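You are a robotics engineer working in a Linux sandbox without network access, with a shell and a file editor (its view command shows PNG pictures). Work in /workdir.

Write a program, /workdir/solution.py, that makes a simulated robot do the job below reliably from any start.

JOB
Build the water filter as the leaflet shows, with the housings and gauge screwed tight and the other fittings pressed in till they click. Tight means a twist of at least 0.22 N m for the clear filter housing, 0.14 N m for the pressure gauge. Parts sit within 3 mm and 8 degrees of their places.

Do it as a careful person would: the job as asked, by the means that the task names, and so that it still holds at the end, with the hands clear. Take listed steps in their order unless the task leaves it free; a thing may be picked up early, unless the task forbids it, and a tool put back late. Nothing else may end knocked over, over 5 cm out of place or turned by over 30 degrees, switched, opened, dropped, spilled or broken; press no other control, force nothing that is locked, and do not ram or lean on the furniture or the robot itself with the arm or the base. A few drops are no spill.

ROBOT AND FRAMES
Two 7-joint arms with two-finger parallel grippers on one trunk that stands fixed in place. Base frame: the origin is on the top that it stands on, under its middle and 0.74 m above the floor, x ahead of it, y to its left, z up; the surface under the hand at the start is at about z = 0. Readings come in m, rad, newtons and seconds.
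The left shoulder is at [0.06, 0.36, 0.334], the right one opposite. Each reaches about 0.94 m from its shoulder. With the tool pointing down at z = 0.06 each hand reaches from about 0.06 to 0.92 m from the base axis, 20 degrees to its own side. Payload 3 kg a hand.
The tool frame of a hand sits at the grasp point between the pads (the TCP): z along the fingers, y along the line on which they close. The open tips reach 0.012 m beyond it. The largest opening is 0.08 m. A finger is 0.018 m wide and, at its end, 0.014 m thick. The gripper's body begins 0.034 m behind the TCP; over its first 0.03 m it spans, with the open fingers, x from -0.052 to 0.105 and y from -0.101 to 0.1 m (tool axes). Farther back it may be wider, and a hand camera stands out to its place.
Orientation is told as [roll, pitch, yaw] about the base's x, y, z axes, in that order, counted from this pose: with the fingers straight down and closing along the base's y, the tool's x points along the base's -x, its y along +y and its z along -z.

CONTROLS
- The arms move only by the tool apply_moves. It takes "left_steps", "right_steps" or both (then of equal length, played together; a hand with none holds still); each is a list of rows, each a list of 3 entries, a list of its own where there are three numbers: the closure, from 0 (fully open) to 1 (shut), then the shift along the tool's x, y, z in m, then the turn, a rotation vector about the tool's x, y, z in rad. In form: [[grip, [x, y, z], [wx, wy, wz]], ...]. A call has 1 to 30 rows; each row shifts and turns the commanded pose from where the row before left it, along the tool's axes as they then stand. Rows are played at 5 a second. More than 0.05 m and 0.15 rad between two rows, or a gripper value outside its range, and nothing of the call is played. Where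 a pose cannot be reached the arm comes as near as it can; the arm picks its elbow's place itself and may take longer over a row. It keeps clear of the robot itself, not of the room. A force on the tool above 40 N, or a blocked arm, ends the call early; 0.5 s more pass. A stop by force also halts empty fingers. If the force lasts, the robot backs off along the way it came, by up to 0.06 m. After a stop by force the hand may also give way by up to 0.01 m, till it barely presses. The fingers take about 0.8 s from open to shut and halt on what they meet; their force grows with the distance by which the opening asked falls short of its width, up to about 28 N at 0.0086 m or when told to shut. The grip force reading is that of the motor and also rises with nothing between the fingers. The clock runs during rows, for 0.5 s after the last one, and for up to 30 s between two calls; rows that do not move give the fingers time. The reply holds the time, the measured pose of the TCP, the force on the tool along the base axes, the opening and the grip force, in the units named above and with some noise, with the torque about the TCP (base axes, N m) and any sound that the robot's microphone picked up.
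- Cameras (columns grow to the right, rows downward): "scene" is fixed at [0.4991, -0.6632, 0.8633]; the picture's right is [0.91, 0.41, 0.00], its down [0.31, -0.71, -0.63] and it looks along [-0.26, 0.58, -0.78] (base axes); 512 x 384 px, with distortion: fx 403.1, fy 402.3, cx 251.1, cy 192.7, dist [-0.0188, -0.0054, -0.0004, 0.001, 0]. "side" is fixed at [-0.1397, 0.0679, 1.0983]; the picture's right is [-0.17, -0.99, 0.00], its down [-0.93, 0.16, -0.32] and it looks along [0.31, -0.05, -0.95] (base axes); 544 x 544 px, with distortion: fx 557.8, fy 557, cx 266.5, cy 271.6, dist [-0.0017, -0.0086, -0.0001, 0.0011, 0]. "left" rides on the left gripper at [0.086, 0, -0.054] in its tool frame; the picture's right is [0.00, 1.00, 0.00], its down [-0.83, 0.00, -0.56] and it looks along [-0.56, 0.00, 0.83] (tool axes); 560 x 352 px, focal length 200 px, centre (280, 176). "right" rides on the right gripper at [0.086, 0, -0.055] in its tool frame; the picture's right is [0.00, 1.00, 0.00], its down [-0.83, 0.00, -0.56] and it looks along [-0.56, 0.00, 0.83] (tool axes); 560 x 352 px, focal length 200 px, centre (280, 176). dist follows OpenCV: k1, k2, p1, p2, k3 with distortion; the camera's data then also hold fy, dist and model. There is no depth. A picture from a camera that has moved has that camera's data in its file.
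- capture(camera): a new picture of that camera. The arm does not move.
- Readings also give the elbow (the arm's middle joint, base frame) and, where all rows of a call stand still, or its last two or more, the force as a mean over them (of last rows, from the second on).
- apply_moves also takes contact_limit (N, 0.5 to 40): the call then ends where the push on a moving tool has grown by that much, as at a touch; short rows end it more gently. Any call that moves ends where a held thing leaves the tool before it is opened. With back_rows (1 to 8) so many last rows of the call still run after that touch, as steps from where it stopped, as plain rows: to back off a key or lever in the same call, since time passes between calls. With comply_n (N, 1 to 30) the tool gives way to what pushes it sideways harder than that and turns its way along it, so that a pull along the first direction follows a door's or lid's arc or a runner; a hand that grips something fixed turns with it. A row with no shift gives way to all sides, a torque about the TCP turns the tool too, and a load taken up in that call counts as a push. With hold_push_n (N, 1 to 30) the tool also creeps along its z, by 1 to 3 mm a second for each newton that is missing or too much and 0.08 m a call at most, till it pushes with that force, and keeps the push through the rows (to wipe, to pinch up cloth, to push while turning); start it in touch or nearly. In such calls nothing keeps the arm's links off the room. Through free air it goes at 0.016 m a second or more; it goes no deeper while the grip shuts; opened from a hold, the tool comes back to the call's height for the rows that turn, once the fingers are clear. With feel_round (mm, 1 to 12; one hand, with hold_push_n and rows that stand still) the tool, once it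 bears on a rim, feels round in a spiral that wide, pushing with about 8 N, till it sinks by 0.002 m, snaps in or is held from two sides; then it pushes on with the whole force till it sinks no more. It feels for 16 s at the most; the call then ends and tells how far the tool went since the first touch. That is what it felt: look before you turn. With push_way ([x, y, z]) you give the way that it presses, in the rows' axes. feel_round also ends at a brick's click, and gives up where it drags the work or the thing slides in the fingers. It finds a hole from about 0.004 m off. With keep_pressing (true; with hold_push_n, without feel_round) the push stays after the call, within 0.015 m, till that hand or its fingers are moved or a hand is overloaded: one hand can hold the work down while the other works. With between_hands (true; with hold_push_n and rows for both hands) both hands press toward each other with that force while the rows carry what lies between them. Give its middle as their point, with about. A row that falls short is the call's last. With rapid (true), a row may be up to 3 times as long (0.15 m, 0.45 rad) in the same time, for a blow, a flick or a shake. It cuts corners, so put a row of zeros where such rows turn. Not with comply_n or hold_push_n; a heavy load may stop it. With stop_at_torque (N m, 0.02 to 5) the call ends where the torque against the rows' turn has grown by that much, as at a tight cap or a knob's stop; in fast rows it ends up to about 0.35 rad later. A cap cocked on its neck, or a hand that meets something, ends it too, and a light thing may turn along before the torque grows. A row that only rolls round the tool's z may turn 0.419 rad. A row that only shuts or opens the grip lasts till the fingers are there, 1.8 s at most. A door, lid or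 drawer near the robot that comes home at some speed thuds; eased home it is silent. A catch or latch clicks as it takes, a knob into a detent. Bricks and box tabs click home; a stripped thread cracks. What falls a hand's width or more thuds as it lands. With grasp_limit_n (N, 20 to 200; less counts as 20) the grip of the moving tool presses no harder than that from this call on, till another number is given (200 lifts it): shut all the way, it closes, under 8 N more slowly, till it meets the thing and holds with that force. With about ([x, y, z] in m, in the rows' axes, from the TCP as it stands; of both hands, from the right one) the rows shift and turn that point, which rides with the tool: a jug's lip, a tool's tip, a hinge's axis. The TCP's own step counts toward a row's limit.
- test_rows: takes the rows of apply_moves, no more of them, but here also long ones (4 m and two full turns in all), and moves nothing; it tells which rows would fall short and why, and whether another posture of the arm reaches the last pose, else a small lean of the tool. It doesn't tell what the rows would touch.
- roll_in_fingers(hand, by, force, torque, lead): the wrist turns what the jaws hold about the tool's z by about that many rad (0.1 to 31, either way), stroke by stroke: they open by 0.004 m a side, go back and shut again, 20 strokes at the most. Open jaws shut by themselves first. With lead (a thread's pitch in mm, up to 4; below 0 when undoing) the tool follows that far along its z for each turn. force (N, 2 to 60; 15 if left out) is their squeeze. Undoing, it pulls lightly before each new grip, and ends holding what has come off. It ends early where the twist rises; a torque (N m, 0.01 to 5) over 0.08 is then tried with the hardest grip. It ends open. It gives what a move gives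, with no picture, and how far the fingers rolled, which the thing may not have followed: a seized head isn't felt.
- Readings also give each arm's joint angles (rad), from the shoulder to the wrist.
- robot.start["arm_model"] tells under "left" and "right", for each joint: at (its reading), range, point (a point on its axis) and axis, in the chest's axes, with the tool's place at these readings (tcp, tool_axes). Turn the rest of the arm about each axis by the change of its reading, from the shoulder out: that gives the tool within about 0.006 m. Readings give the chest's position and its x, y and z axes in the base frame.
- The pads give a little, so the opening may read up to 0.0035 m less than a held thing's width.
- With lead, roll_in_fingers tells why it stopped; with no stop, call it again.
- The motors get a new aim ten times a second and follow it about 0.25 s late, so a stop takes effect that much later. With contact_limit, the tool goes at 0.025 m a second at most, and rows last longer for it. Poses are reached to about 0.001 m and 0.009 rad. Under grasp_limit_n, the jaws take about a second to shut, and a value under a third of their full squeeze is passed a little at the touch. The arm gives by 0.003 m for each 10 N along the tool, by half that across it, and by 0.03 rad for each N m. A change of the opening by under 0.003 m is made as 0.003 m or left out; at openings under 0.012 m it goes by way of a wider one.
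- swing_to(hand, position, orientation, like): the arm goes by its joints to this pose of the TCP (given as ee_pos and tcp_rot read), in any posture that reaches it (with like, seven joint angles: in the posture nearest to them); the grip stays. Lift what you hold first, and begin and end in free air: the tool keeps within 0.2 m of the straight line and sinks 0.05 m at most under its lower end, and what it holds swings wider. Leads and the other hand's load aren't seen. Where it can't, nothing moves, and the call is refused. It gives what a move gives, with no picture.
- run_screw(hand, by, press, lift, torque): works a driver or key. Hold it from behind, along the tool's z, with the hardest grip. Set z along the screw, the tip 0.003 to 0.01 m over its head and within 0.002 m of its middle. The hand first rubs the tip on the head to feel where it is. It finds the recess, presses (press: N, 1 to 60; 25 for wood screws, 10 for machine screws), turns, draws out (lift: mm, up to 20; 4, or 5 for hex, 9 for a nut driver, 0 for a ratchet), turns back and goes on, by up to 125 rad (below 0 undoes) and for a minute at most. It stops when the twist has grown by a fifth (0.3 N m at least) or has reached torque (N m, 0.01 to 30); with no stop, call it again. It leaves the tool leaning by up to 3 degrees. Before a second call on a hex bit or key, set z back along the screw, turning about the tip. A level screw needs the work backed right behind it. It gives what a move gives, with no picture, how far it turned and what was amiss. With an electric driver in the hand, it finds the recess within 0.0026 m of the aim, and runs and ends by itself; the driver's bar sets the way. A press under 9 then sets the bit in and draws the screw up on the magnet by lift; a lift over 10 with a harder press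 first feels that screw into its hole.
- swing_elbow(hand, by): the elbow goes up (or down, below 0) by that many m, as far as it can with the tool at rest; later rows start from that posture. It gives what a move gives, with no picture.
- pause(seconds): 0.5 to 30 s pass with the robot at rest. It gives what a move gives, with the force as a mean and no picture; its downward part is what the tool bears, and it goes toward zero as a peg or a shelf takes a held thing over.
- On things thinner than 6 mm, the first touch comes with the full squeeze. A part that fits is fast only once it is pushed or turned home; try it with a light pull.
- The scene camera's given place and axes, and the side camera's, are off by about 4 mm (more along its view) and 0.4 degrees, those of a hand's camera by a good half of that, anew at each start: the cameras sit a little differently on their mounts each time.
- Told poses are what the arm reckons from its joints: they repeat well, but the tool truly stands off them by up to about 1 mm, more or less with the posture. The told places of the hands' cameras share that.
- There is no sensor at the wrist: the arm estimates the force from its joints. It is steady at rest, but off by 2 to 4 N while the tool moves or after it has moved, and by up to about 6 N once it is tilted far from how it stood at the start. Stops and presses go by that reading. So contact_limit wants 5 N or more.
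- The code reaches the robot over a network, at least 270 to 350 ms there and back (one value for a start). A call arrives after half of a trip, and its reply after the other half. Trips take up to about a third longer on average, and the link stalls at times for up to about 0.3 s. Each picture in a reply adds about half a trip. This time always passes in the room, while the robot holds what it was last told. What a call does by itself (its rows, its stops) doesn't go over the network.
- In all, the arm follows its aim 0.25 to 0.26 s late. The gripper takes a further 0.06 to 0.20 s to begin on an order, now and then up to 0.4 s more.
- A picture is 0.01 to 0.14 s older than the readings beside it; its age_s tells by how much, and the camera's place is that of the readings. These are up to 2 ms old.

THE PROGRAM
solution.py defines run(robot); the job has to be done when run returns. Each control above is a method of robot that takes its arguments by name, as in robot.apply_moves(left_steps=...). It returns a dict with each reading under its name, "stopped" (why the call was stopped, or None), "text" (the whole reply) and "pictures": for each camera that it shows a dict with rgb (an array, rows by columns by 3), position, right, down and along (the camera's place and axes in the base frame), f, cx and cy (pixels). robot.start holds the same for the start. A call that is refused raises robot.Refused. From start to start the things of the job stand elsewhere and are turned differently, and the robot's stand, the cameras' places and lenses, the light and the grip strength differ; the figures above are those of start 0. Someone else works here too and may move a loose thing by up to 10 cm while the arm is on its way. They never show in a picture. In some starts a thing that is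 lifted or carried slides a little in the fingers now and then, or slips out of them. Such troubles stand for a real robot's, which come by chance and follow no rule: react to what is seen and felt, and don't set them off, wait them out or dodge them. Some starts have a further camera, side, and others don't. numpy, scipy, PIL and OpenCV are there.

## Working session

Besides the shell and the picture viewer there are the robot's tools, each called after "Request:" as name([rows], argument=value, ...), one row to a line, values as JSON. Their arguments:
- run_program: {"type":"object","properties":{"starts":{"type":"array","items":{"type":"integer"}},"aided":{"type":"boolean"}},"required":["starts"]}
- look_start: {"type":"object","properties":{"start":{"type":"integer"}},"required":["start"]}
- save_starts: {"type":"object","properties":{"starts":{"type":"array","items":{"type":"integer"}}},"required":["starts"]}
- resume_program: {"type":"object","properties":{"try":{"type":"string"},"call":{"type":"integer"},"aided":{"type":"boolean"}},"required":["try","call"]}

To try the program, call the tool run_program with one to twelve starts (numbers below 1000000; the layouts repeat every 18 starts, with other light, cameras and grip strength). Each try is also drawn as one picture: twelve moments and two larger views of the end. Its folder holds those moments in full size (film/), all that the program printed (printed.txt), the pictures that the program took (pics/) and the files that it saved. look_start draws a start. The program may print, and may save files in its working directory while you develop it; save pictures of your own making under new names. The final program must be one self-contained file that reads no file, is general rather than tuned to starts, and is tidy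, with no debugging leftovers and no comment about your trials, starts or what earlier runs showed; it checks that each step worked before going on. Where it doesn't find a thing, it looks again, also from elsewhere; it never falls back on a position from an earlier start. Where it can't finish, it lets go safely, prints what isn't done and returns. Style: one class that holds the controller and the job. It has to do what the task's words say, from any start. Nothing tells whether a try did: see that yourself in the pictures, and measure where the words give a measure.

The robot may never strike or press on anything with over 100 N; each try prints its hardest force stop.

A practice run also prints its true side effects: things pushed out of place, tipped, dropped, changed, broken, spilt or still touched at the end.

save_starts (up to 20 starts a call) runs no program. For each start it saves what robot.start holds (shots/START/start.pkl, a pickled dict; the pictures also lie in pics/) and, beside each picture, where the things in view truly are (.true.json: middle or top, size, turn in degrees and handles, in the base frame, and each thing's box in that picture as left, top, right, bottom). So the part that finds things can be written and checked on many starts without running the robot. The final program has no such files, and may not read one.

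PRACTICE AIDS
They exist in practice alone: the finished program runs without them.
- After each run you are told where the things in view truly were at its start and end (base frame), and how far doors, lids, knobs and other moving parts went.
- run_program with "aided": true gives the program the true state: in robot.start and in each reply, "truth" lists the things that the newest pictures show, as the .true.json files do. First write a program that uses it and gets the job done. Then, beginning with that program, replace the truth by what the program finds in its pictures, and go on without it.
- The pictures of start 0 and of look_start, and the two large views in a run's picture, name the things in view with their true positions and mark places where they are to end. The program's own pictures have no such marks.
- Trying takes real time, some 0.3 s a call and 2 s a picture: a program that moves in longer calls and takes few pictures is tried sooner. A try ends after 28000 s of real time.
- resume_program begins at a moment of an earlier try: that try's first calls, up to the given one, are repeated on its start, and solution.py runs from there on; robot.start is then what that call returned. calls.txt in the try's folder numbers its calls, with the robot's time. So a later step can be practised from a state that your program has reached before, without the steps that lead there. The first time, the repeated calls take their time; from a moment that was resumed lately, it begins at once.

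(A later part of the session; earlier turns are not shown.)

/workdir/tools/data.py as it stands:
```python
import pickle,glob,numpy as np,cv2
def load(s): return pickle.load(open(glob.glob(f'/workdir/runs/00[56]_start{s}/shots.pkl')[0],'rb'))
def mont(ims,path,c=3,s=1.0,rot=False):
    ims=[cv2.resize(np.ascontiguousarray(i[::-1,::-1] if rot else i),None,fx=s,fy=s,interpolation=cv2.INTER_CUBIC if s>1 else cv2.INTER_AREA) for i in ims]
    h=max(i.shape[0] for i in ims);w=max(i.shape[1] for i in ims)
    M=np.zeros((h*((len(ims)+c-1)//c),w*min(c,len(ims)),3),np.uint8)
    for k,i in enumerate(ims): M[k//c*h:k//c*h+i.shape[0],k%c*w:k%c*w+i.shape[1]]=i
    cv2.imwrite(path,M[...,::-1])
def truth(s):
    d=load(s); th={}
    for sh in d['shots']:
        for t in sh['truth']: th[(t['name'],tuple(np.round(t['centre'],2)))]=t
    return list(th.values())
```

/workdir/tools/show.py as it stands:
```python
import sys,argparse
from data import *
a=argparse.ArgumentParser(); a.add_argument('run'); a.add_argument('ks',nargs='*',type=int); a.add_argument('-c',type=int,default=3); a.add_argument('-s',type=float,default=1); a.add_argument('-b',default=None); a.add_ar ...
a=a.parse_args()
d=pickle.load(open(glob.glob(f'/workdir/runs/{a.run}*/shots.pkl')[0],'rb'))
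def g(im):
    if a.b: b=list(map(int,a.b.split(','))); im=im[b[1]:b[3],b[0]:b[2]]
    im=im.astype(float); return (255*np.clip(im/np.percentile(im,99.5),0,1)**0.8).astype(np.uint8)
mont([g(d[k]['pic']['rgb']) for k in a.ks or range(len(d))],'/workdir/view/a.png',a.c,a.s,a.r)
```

Request:
run_program(starts=[8], aided=true)

```text
start 8: the program ran to its end; ended at 61 s after 23 calls; force stops 0; side effects: none; picture: runs/011_start8/film.png
truly, at the start (base frame, m): filter base middle [0.335, 0.011, 0.029], turned 166.0 degrees; orange sealing ring middle [0.277, 0.399, 0.017], turned -87.0 degrees; cream sediment filter middle [0.468, -0.193, 0.054], turned 83.0 degrees; orange sealing ring middle [0.281, 0.315, 0.017], turned -87.0 degrees; black carbon filter middle [0.388, -0.227, 0.054], turned 63.0 degrees; orange sealing ring middle [0.285, 0.232, 0.017], turned -87.0 degrees; green mineral filter middle [0.335, -0.371, 0.054], turned 4.0 degrees; clear filter housing middle [0.45, 0.515, 0.028], turned 176.0 degrees; clear filter housing middle [0.482, 0.317, 0.064], turned 156.0 degrees; clear filter housing middle [0.493, 0.132, 0.028], turned -170.0 degrees; white inlet elbow middle [0.391, 0.187, 0.012], turned -146.0 degrees; pressure gauge middle [0.268, -0.259, 0.027], turned -104.0 degrees; red flush stopper middle [0.38, 0.249, 0.021], turned 91.0 degrees; blue flow knob middle [0.247, -0.191, 0.019], turned -60.0 degrees; steel filter spout middle [0.418, -0.374, 0.089], turned -104.0 degrees; water filter leaflet middle [0.634, -0.039, 0.133], turned -89.0 degrees
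truly, at the end (base frame, m): filter base middle [0.335, 0.011, 0.029], turned 166.0 degrees; orange sealing ring middle [0.277, 0.399, 0.017], turned -87.0 degrees; cream sediment filter middle [0.468, -0.193, 0.054], turned 83.0 degrees; orange sealing ring middle [0.281, 0.315, 0.017], turned -87.0 degrees; black carbon filter middle [0.388, -0.227, 0.054], turned 63.0 degrees; orange sealing ring middle [0.285, 0.232, 0.017], turned -87.0 degrees; green mineral filter middle [0.335, -0.371, 0.054], turned 4.0 degrees; clear filter housing middle [0.45, 0.515, 0.028], turned 176.0 degrees; clear filter housing middle [0.482, 0.317, 0.064], turned 156.0 degrees; clear filter housing middle [0.493, 0.132, 0.028], turned -170.0 degrees; white inlet elbow middle [0.391, 0.187, 0.012], turned -146.0 degrees; pressure gauge middle [0.268, -0.259, 0.027], turned -104.0 degrees; red flush stopper middle [0.38, 0.249, 0.021], turned 91.0 degrees; blue flow knob middle [0.247, -0.191, 0.019], turned -60.0 degrees; steel filter spout middle [0.418, -0.374, 0.089], turned -104.0 degrees; blue parts board middle [0.346, -0.278, 0.015], turned -104.0 degrees
```

```bash
cd /workdir && cut -c1-260 runs/011*/log.txt
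```

```text
   1.0 l  pos [475.9 327.3 370.6] err [ 0.1 -0.1  0.6] [ 0.002 -0.    -0.002] F [0.5, 0.8, -0.5] M [-0.21, 0.02, -0.02] op 0.08 0.1
   2.4 l  pos [379.6 400.2 339.3] err [-0.4  0.2 -0.7] [-0.002 -0.004 -0.004] F [0.2, -0.4, -0.4] M [0.03, -0.03, 0.02] op 0.08 0.1
   3.6 r  pos [ 651.3 -145.9  369.9] err [-0.5 -0.3 -0.1] [-0.    -0.002 -0.002] F [0.6, -0.3, -1.4] M [0.05, 0.04, -0.07] op 0.08 0.2
   6.5 r  pos [ 380.8 -300.8  339.9] err [ 0.8 -0.8 -0.1] [0. 0. 0.] F [0.4, -2.1, -0.5] M [0.17, -0.06, -0.07] op 0.08 0.1
   8.4 l swing pos [504.2 359.8 563.8] err [ 0.3 -0.2  0.6] [-0.002 -0.     0.003] F [0.6, -0.1, -0.8] M [-0.05, 0.04, 0.07] op 0.08 0.1
   took 1.9 real 2.4 q [ 0.  -0.6  0.   2.2  0.   1.1  0. ] got-q [ 0.005  0.001 -0.003 -0.003 -0.002  0.001  0.005]
  10.2 r swing pos [ 530.5 -359.9  354.2] err [0.6 0.1 0.4] [-0.     0.004  0.   ] F [0.0, -2.0, 0.4] M [0.13, 0.04, -0.15] op 0.08 0.0
   took 1.8 real 1.3 q [ 0.   -0.25  0.    2.29  0.    1.1   0.  ] got-q [ 0.005  0.002 -0.005 -0.005  0.     0.005  0.002]
  12.8 r swing pos [ 530.1 -354.7  339.6] err [-0.2 -0.2 -0.2] [-0.004 -0.005 -0.004] F [-0.3, -1.6, -0.7] M [0.24, -0.09, 0.08] op 0.08 0.2
   took 2.6 real 2.2 q [ 0.5  -0.25 -0.5   2.29  0.    1.1   0.  ] got-q [-0.003 -0.003  0.004  0.005 -0.003 -0.007  0.007]
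  15.6 r swing pos [ 530.6 -365.9  339.6] err [ 0.3 -0.4 -0.2] [-0.002 -0.002 -0.002] F [-0.2, -1.3, -0.4] M [0.15, -0.04, -0.06] op 0.08 0.1
   took 2.8 real 2.7 q [-0.5  -0.25  0.5   2.29  0.    1.1   0.  ] got-q [ 0.015  0.002 -0.013  0.    -0.005 -0.002  0.007]
  17.4 r swing pos [ 529.7 -359.9  353.7] err [-0.2  0.1 -0.1] [ 0.002 -0.     0.005] F [0.4, -2.0, -0.3] M [0.12, 0.1, -0.05] op 0.08 0.1
   took 1.8 real 1.3 q [ 0.   -0.25  0.    2.29  0.    1.1   0.  ] got-q [-0.003 -0.001  0.002  0.002  0.002  0.    -0.007]
  22.8 r swing pos [ 529.8 -359.9  353.3] err [-0.1  0.1 -0.5] [ 0.002 -0.    -0.002] F [0.6, -0.2, -1.6] M [-0.06, -0.03, 0.02] op 0.08 0.0
   took 5.4 real 4.1 q [ 0.   -0.25  0.    2.29  0.    1.1  -3.2 ] got-q [ 0.054 -0.001 -0.052  0.002 -0.012  0.     0.013]
  30.6 r swing pos [ 529.8 -360.   353.4] err [-0.1 -0.  -0.4] [ 0.002  0.001 -0.001] F [-0.8, -1.7, 0.2] M [0.22, -0.12, -0.08] op 0.08 0.1
   took 7.8 real 7.3 q [ 0.   -0.25  0.    2.29  0.    1.1   1.9 ] got-q [-0.014  0.     0.012  0.     0.005  0.001 -0.005]
  34.2 r swing pos [418.7 -57.1 353.5] err [-0.7  0.2 -0.3] [-0.001 -0.005 -0.002] F [-0.8, -1.0, -1.8] M [0.01, -0.24, -0.04] op 0.08 0.0
   took 3.6 real 3.8 q [ 0.7  -0.25  0.    2.29  0.    1.1   0.  ] got-q [-0.051 -0.003  0.051  0.003  0.01  -0.004 -0.005]
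  37.1 r swing pos [470.2  39.2 446.4] err [ 0.  -0.1 -0.2] [-0.003 -0.004 -0.002] F [-1.3, -1.1, -2.3] M [0.42, 0.05, 0.33] op 0.08 0.1
   took 2.9 real 2.5 q [ 0.7  -0.25  0.    2.29  1.2   0.6   0.  ] got-q [ 0.    -0.001  0.002  0.002 -0.004 -0.005  0.002]
  41.4 r swing pos [ 617.4 -230.6  446.8] err [-0.2  0.   0.2] [0.001 0.003 0.003] F [0.8, 0.6, 0.7] M [-0.11, 0.19, -0.05] op 0.08 0.0
   took 4.3 real 4.0 q [ 0.3  -0.25  0.    2.29 -1.2   0.6  -2.  ] got-q [-0.007 -0.001  0.007  0.     0.008 -0.001 -0.007]
  45.2 r swing pos [ 580.7 -360.   693.6] err [ 0.2 -0.   0.6] [ 0.003 -0.002 -0.001] F [0.9, -0.3, -0.4] M [0.0, 0.06, 0.33] op 0.08 0.1
   took 3.8 real 2.6 q [ 0.   -0.55  0.    2.29  0.    0.1   0.  ] got-q [ 0.003  0.    -0.005  0.    -0.019 -0.002  0.019]
  49.2 r swing pos [ 364.1 -360.3  508.9] err [ 0.4 -0.3  0. ] [ 0.001  0.001 -0.003] F [0.3, -1.8, -2.4] M [0.1, -0.14, -0.27] op 0.08 0.0
   took 4.0 real 3.7 q [ 0.   -0.25  0.    1.89  0.    2.3   0.  ] got-q [ 0.012  0.    -0.012 -0.002  0.002  0.     0.005]
  51.9 r swing pos [ 387.5 -697.   353.5] err [ 0.1  0.1 -0.3] [ 0.003  0.003 -0.001] F [-0.8, -0.8, -0.9] M [0.05, -0.12, -0.06] op 0.08 0.2
   took 2.7 real 1.8 q [-0.8  -0.25  0.    2.29  0.    1.1   0.  ] got-q [ 0.029  0.002 -0.028 -0.004 -0.007  0.005  0.007]
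  55.3 r swing pos [419.  -56.5 353.5] err [-0.4  0.8 -0.3] [ 0.    -0.    -0.002] F [0.0, -0.7, -1.3] M [0.06, 0.02, -0.05] op 0.08 0.1
   took 3.4 real 3.3 q [ 0.7  -0.25  0.    2.29  0.    1.1   0.  ] got-q [-0.009  0.     0.01   0.     0.002  0.     0.002]
REFUSED [ 0.   -0.95  0.    2.29  0.    1.1   0.  ] [ 0.407 -0.36   0.652] it found no way there; nothing moved
REFUSED [ 0.   -0.95  0.    2.29  0.    1.1   0.05] [ 0.407 -0.36   0.652] it found no way there; nothing moved
  58.2 r swing pos [ 529.8 -360.6  353.9] err [-0.1 -0.6  0.1] [-0.     0.004  0.004] F [-0.4, -0.9, 0.2] M [-0.06, -0.12, 0.01] op 0.08 0.0
   took 2.9 real 1.7 q [ 0.   -0.25  0.    2.29  0.    1.1   0.  ] got-q [ 0.009  0.002 -0.009 -0.004 -0.003  0.005 -0.002]
  59.6 r  pos [ 530.5 -360.3  303.9] err [ 0.6 -0.3  0.1] [-0.002  0.004  0.004] F [0.3, -1.6, -1.2] M [0.06, -0.02, -0.05] op 0.08 0.0
  60.9 r  pos [ 529.6 -360.2  353.8] err [-0.3 -0.2  0. ] [-0.002  0.004  0.004] F [0.4, -0.9, 0.3] M [-0.08, 0.06, -0.01] op 0.08 0.1
```

```bash
cd /workdir; cut -c1-230 runs/008_start43/log.txt | tail -42; echo; cut -c1-230 runs/009_start1/log.txt | tail -22
```

```text
  45.6 l down pos [318.4 -80.1  60.5] err [ 1.2  0.6 10.5] [ 0.002 -0.002  0.005] F [-6.2, 12.6, 31.3] M [-0.16, 0.16, -0.03] op 0.0148 45.2
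  shot 3 left down [('base', [0.361, -0.082, 0.029], -91.0, 0), ('stopper', [0.317, -0.081, 0.048], 174.0, 0)]
  47.9 l tug pos [318.4 -80.   60.4] err [ 1.2  0.7 -0.1] [0.007 0.    0.007] F [-0.4, 2.0, 3.2] M [-0.16, 0.01, 0.03] op 0.0148 44.5
  49.5 l tug pos [318.4 -80.   60.4] err [ 1.2  0.7 -2.1] [ 0.005 -0.001  0.005] F [0.5, 0.6, -3.2] M [-0.2, -0.03, 0.0] op 0.0148 45.1
  50.8 l grip0.03 pos [318.5 -80.4  61.2] err [ 1.3  0.3 -1.3] [ 0.007 -0.002  0.005] F [0.9, 2.3, -0.6] M [-0.32, 0.0, -0.1] op 0.0297 0.0
  52.1 l  pos [317.9 -80.6 110.8] err [ 0.7  0.1 -1.7] [0.005 0.003 0.004] F [1.5, 0.5, -0.5] M [-0.24, 0.2, -0.2] op 0.0297 0.1
  shot 4 left done [('base', [0.361, -0.082, 0.029], -91.0, 0), ('stopper', [0.317, -0.081, 0.048], 174.0, 0)]
  55.0 l  pos [300.7 148.9 299.5] err [ 0.7 -1.1 -0.5] [-0.     0.003  0.003] F [1.3, 2.8, -1.3] M [-0.29, 0.04, -0.24] op 0.0297 0.0
  57.9 l  pos [380.2 398.5 341.1] err [ 0.2 -1.5  1.1] [0.005 0.003 0.004] F [1.0, 1.1, -0.7] M [-0.17, 0.19, -0.11] op 0.0297 0.0
  61.0 r  pos [ 285.9 -310.6  231.1] err [27.9  3.4 31.1] [ 0.002 -0.004 -0.353] F [-1.6, -1.4, -0.3] M [0.15, -0.09, 0.0] op 0.052 0.0 right hand out of reach, approached as far as the arm can: row 9 (row 9: the arm would meet th
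  62.1 r  pos [ 285.7 -310.8  231.1] err [ 27.7   3.2 207.1] [-0.    -0.002 -0.354] F [-1.0, -0.7, -0.2] M [0.22, -0.02, -0.04] op 0.052 0.1 right hand out of reach, approached as far as the arm can: row 1 (row 1: joint 2, 4 at it
  shot 5 right before [('knob', [0.258, -0.314, 0.019], -94.0, 0)]
  64.4 r grip0 pos [ 285.7 -310.8  231. ] err [ 27.7   3.2 207. ] [-0.001 -0.004 -0.354] F [-1.0, -0.7, -0.1] M [0.22, -0.02, -0.03] op 0.0 34.4
  66.0 r  pos [ 285.2 -310.7  361.5] err [ 27.2   3.3 207.5] [-0.001 -0.004 -0.354] F [-0.8, 0.2, -0.6] M [-0.05, -0.16, -0.07] op 0.0 34.1
  shot 6 right held [('knob', [0.258, -0.314, 0.019], -94.0, 0)]
  68.6 r  pos [ 399.5 -167.6  356.7] err [ 83.8 -26.9 206.7] [ 0.001  0.002 -0.356] F [-0.9, -0.7, 0.5] M [-0.06, -0.21, -0.01] op 0.0 33.5
  70.3 r  pos [ 399.6 -168.4  281.4] err [ 83.9 -27.7 207.4] [ 0.004  0.001 -0.353] F [-1.1, 0.2, -0.6] M [-0.13, -0.19, -0.03] op 0.0 33.6
  shot 7 right over [('knob', [0.258, -0.314, 0.019], -94.0, 0)]
  72.0 r down pos [ 399.7 -168.7  279.2] err [ 84.  -28.  207.2] [ 0.004  0.001 -0.353] F [-1.1, -0.4, 0.6] M [-0.15, -0.14, 0.08] op 0.0 33.7
  73.3 r down pos [ 399.5 -168.4  277.2] err [ 83.8 -27.7 207.2] [ 0.004  0.001 -0.353] F [-0.5, -1.7, 0.8] M [0.08, -0.14, -0.07] op 0.0 33.5
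  74.4 r down pos [ 399.6 -168.5  275.4] err [ 83.9 -27.8 207.4] [ 0.004  0.001 -0.353] F [-0.4, -0.3, 0.9] M [0.03, 0.05, -0.03] op 0.0 33.3
  75.4 r down pos [ 399.5 -168.3  273.2] err [ 83.8 -27.6 207.2] [ 0.004  0.001 -0.351] F [-0.4, -0.2, 1.1] M [0.03, -0.06, -0.01] op 0.0 33.9
  76.5 r down pos [ 399.5 -168.7  271. ] err [ 83.8 -28.  207. ] [ 0.004  0.001 -0.351] F [-0.8, 0.2, 0.6] M [-0.19, -0.07, 0.12] op 0.0 33.9
  77.6 r down pos [ 399.7 -168.2  269.5] err [ 84.  -27.5 207.5] [ 0.004  0.001 -0.353] F [-1.1, -0.3, 1.1] M [-0.06, -0.2, 0.1] op 0.0 33.5
  78.7 r down pos [ 399.6 -168.4  267.5] err [ 83.9 -27.7 207.5] [ 0.004  0.001 -0.353] F [-1.1, 0.0, 1.4] M [0.02, -0.13, 0.16] op 0.0 33.7
  79.8 r down pos [ 399.7 -168.5  265.8] err [ 84.  -27.8 207.8] [ 0.004  0.001 -0.353] F [-0.7, 0.1, 2.4] M [-0.06, -0.17, -0.01] op 0.0 34.2
  80.9 r down pos [ 399.6 -168.3  263.6] err [ 83.9 -27.6 207.6] [ 0.004  0.001 -0.353] F [-1.9, -1.7, 2.4] M [0.11, -0.32, 0.02] op 0.0 33.9
  82.0 r down pos [ 399.5 -168.6  261.7] err [ 83.8 -27.9 207.7] [ 0.004  0.001 -0.353] F [-1.9, -0.8, 1.1] M [0.11, -0.37, -0.16] op 0.0 34.0
  83.2 r down pos [ 399.6 -168.6  259.5] err [ 83.9 -27.9 207.5] [ 0.004  0.001 -0.353] F [-2.0, -0.7, 1.5] M [-0.1, -0.24, -0.12] op 0.0 33.0
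  84.3 r down pos [ 399.6 -168.4  257.5] err [ 83.9 -27.7 207.5] [ 0.004  0.001 -0.353] F [-1.4, 0.2, 1.1] M [-0.13, -0.26, 0.02] op 0.0 34.2
  85.4 r down pos [ 399.7 -168.4  255. ] err [ 84.  -27.7 207. ] [ 0.004  0.001 -0.351] F [-0.5, 0.2, 0.7] M [0.04, -0.15, -0.02] op 0.0 34.0
  86.6 r down pos [ 399.5 -168.5  252.9] err [ 83.8 -27.8 206.9] [ 0.004  0.001 -0.351] F [-1.4, 0.3, 1.8] M [-0.11, -0.18, -0.14] op 0.0 33.8
  87.8 r down pos [ 399.5 -168.5  251. ] err [ 83.8 -27.8 207. ] [ 0.004  0.001 -0.351] F [-1.1, -0.4, 1.3] M [0.06, -0.1, -0.09] op 0.0 33.6
  88.9 r down pos [ 399.7 -168.4  249.5] err [ 84.  -27.7 207.5] [ 0.004  0.001 -0.353] F [-1.5, -0.4, 1.3] M [0.0, -0.08, -0.14] op 0.0 34.4
  90.0 r down pos [ 399.9 -168.6  247.6] err [ 84.2 -27.9 207.6] [ 0.004  0.001 -0.353] F [-0.5, -0.4, 1.7] M [0.02, 0.05, -0.04] op 0.0 34.0
  91.0 r down pos [ 399.9 -168.5  245.4] err [ 84.2 -27.8 207.4] [ 0.004  0.001 -0.353] F [-0.9, -0.3, 1.4] M [0.06, 0.0, 0.03] op 0.0 33.1
  shot 8 right down [('base', [0.361, -0.082, 0.029], -91.0, 0), ('knob', [0.258, -0.314, 0.019], -94.0, 0)]
  94.0 r tug pos [ 399.4 -168.4  452.5] err [ 83.7 -27.7 207.1] [ 0.004  0.001 -0.353] F [-1.2, 0.9, -0.5] M [-0.05, -0.07, -0.01] op 0.0 33.6
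  95.5 r tug pos [ 399.6 -168.3  454.6] err [ 83.9 -27.6 207.2] [ 0.004  0.001 -0.353] F [-1.2, -1.8, -1.2] M [0.23, -0.22, -0.05] op 0.0 34.1
  97.0 r grip0.045 pos [ 399.6 -168.3  454.5] err [ 83.9 -27.6 207.1] [ 0.004  0.001 -0.353] F [-1.2, -1.8, -1.2] M [0.23, -0.21, -0.05] op 0.0452 0.0
  98.2 r  pos [ 399.5 -168.2  505.1] err [ 83.8 -27.5 207.7] [ 0.004  0.001 -0.353] F [-0.7, -0.5, -0.7] M [-0.11, -0.24, -0.04] op 0.0452 0.0
  shot 9 right done [('base', [0.361, -0.082, 0.029], -91.0, 0), ('knob', [0.258, -0.314, 0.019], -94.0, 0)]

   8.3 l  pos [360.1 600.2 449.9] err [ 0.1  0.2 -0.1] [-0.004 -0.     0.004] F [-0.9, -2.0, 1.2] M [0.1, 0.07, 0.07] op 0.0799 0.0
  10.5 r  pos [277.6 -64.9 250.4] err [-0.4 -0.9  0.4] [-0.003  0.     0.   ] F [1.7, 1.1, -1.1] M [-0.06, 0.09, 0.05] op 0.052 0.0
  12.3 r  pos [277.7 -64.6  24.7] err [-0.3 -0.6 -0.3] [ 0.     0.003 -0.002] F [0.8, 1.4, -0.6] M [-0.17, 0.06, 0.08] op 0.052 0.1
  shot 0 right before [('knob', [0.278, -0.064, 0.019], 44.0, 0)]
  14.7 r grip0 pos [277.7 -64.6  24.8] err [-0.3 -0.6 -0.2] [-0.    -0.002 -0.002] F [-0.1, 1.7, -0.2] M [-0.17, -0.03, 0.09] op 0.0292 29.7
  16.1 r  pos [277.9 -65.  154.6] err [-0.1 -1.  -0.4] [-0.002 -0.002 -0.001] F [-0.5, 0.3, -1.5] M [-0.01, -0.03, -0.02] op 0.0292 29.8
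  shot 1 right held [('knob', [0.278, -0.065, 0.149], 44.0, 0)]
  18.2 r  pos [383.3  57.6 149.6] err [-0.2 -0.3 -0.4] [-0.002  0.    -0.001] F [2.0, 1.5, -0.1] M [-0.06, 0.08, 0.1] op 0.0292 30.3
  19.9 r  pos [383.4  57.3  72.7] err [-0.1 -0.6  0.7] [-0.    -0.002 -0.002] F [0.9, 1.4, -0.2] M [-0.2, 0.03, 0.05] op 0.0292 30.3
  shot 2 right over [('knob', [0.384, 0.057, 0.066], 44.0, 0)]
  23.2 r push pos [383.4  57.2  69.5] err [-0.1 -0.7 -2.5] [-0.002  0.001 -0.001] F [-1.3, -3.3, 11.0] M [-0.18, 0.27, 0.07] op 0.0292 30.0
  shot 3 right pushed [('base', [0.325, 0.104, 0.029], -4.0, 0), ('knob', [0.384, 0.057, 0.063], 44.0, 0)]
  27.4 r feel pos [382.   56.5  56.6] err [ -1.4  -0.7 -12.9] [ 0.01  -0.014  0.003] F [0.6, 0.7, -0.7] M [0.0, 0.16, 0.19] op 0.0292 29.8 the right tool went since the first touch: [-0.0014, -0.0009, -0.0129] heard: snap stopped 
  shot 4 right felt [('base', [0.326, 0.104, 0.029], -4.0, 0), ('knob', [0.382, 0.057, 0.051], 44.0, 0)]
  30.6 r push pos [382.2  56.5  56.2] err [ 0.2  0.  -0.4] [-0.001  0.002  0.   ] F [-8.4, -7.4, 29.0] M [-0.21, 0.23, 0.21] op 0.0292 29.8
  shot 5 right pushed [('base', [0.326, 0.104, 0.029], -4.0, 0), ('knob', [0.382, 0.057, 0.051], 44.0, 0)]
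  32.5 r tug pos [382.3  56.5  56.1] err [ 0.1  0.  -2.1] [ 0.001  0.    -0.   ] F [-6.0, -5.4, 21.6] M [-0.17, 0.19, 0.2] op 0.0292 30.3
  33.6 r  pos [382.3  56.5  56.1] err [ 0.1  0.  -0.1] [0. 0. 0.] F [-8.4, -7.3, 27.7] M [-0.2, 0.2, 0.18] op 0.0292 30.1
  35.2 r grip0.045 pos [382.2  56.3  56.1] err [ 0.  -0.2 -0.1] [ 0.    -0.    -0.002] F [1.1, 1.8, -2.3] M [-0.09, 0.17, 0.19] op 0.0452 0.1
  36.4 r  pos [381.7  56.   95.6] err [ -0.5  -0.5 -10.6] [ 0.    -0.002 -0.004] F [1.1, 1.4, -2.6] M [-0.03, 0.22, 0.06] op 0.0452 0.1
  shot 6 right done [('base', [0.325, 0.104, 0.029], -4.0, 0), ('knob', [0.382, 0.056, 0.051], 44.0, 0)]
real 55.56012749671936
```

```bash
cd /workdir && cut -c1-200 runs/008_start7/log.txt | tail -24; python tools/show.py 008_start7/ -c 3 -s 1
```

```text
  39.5 l  pos [412.8 -82.2  75.6] err [0.1 0.3 0.1] [-0.002  0.002 -0.002] F [-0.4, 0.1, -0.5] M [-0.07, 0.03, 0.18] op 0.0034 35.4
  41.5 l  pos [412.5 -82.7  64.2] err [-0.2 -0.2  0.7] [-0.002  0.002 -0.002] F [-0.3, -0.1, 1.2] M [-0.02, 0.13, -0.05] op 0.0034 35.4
  shot 9 left over [('ring', [0.266, 0.31, 0.017], -91.0, 0), ('ring', [0.387, -0.083, 0.053], -91.0, 0), ('ring', [0.387, 0.004, 0.036], -92.0, 0)]
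  43.4 l grip0.012 pos [412.5 -82.7  64.2] err [-0.2 -0.2  0.7] [-0.002  0.002 -0.002] F [-0.3, -0.1, 1.3] M [-0.02, 0.14, -0.04] op 0.0124 0.0
  shot 10 left open [('ring', [0.266, 0.31, 0.017], -91.0, 0), ('ring', [0.384, -0.082, 0.036], -91.0, 0), ('ring', [0.387, 0.004, 0.036], -92.0, 0)]
  44.9 l  pos [412.9 -82.6 103.7] err [ 0.2 -0.1  0.2] [-0.002  0.002 -0.002] F [0.2, -0.9, 0.2] M [0.05, 0.11, 0.25] op 0.0124 0.1
  shot 11 left released [('base', [0.361, -0.081, 0.029], -91.0, 0), ('ring', [0.266, 0.31, 0.017], -91.0, 0), ('ring', [0.384, -0.082, 0.036], -91.0, 0), ('ring', [0.387, 0.004, 0.036], -92.0, 0)]
  46.7 l  pos [412.3 -82.3 183.8] err [-0.4  0.2  0.3] [-0.002  0.002 -0.002] F [0.6, 0.0, -1.7] M [0.03, 0.18, 0.08] op 0.0124 0.2
  49.8 l  pos [299.1 286.9 199. ] err [  7.6 -23.1  -1. ] [-0.002  0.002 -0.002] F [1.1, 0.8, 0.3] M [-0.03, 0.36, 0.13] op 0.0205 0.1 left hand out of reach, approached as far as the arm can: row 9 (
  50.8 l  pos [299.1 286.9 198. ] err [  7.6 -22.7 174. ] [-0.002  0.002 -0.002] F [0.9, 0.7, 0.9] M [-0.07, 0.3, 0.08] op 0.0205 0.0 left hand out of reach, approached as far as the arm can: row 1 (r
  shot 12 left before []
  52.8 l grip0 pos [299.1 287.  197.9] err [  7.6 -22.6 173.9] [-0.002  0.002 -0.002] F [0.9, 0.7, 0.9] M [-0.08, 0.29, 0.07] op 0.0 24.5
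  shot 13 left grip [('ring', [0.266, 0.31, 0.017], -91.0, 0), ('ring', [0.384, -0.082, 0.036], -91.0, 0), ('ring', [0.387, 0.004, 0.036], -92.0, 0)]
  54.8 l  pos [298.4 288.2 327.8] err [  6.9 -21.4 173.8] [-0.002  0.     0.   ] F [0.3, -0.2, 0.0] M [0.04, 0.33, 0.08] op 0.0 24.6
  shot 14 left lifted [('ring', [0.266, 0.31, 0.017], -91.0, 0), ('ring', [0.384, -0.082, 0.036], -91.0, 0), ('ring', [0.387, 0.004, 0.036], -92.0, 0)]
  59.6 l  pos [ 406.2 -150.3  327.9] err [ -2.8  18.1 174.4] [ 0.003  0.009 -0.004] F [0.8, 2.3, 0.8] M [-0.23, 0.29, 0.11] op 0.0 24.7 stops so far: 1, the hardest at 40 N stopped in row 11 (right ha
  61.0 l  pos [ 406.5 -157.6  224. ] err [ -2.5  10.8 148.5] [ 0.004 -0.    -0.   ] F [0.2, 0.7, 0.4] M [-0.04, 0.12, 0.02] op 0.0 24.0 left hand out of reach, approached as far as the arm can: row 3 
  62.9 l  pos [ 406.7 -156.9  212.4] err [ -2.3  11.5 148.9] [ 0.004 -0.002 -0.   ] F [0.2, 0.7, 0.3] M [-0.08, 0.09, 0.31] op 0.0 24.2 stops so far: 1, the hardest at 40 N
  shot 15 left over [('ring', [0.266, 0.31, 0.017], -91.0, 0), ('ring', [0.384, -0.082, 0.036], -91.0, 0), ('ring', [0.387, 0.004, 0.036], -92.0, 0)]
  64.7 l grip0.012 pos [ 406.7 -156.9  212.3] err [ -2.3  11.5 148.8] [ 0.004 -0.002 -0.   ] F [0.1, 0.7, 0.2] M [-0.08, 0.09, 0.31] op 0.0121 0.0 stops so far: 1, the hardest at 40 N
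  shot 16 left open [('ring', [0.266, 0.31, 0.017], -91.0, 0), ('ring', [0.384, -0.082, 0.036], -91.0, 0), ('ring', [0.387, 0.004, 0.036], -92.0, 0)]
  66.2 l  pos [ 406.2 -156.7  225.2] err [ -2.8  11.7 121.7] [ 0.004 -0.002 -0.   ] F [0.5, 0.2, -1.1] M [-0.04, 0.28, 0.18] op 0.0121 0.0 left hand out of reach, approached as far as the arm can: row
  shot 17 left released [('base', [0.361, -0.081, 0.029], -91.0, 0), ('ring', [0.266, 0.31, 0.017], -91.0, 0), ('ring', [0.384, -0.082, 0.036], -91.0, 0), ('ring', [0.387, 0.004, 0.036], -92.0, 0)]
  67.9 l  pos [ 406.1 -156.9  225.3] err [-2.9 11.5 41.8] [ 0.004 -0.002 -0.   ] F [0.5, 0.1, -1.1] M [-0.02, 0.28, 0.18] op 0.0121 0.0 left hand out of reach, approached as far as the arm can: row 1 Traceback (most recent call last):
  File "/workdir/tools/show.py", line 5, in <module>
    d=pickle.load(open(glob.glob(f'/workdir/runs/{a.run}*/shots.pkl')[0],'rb'))
                       ~~~~~~~~~~~~~~~~~~~~~~~~~~~~~~~~~~~~~~~~~~~~~~^^^
IndexError: list index out of range
```

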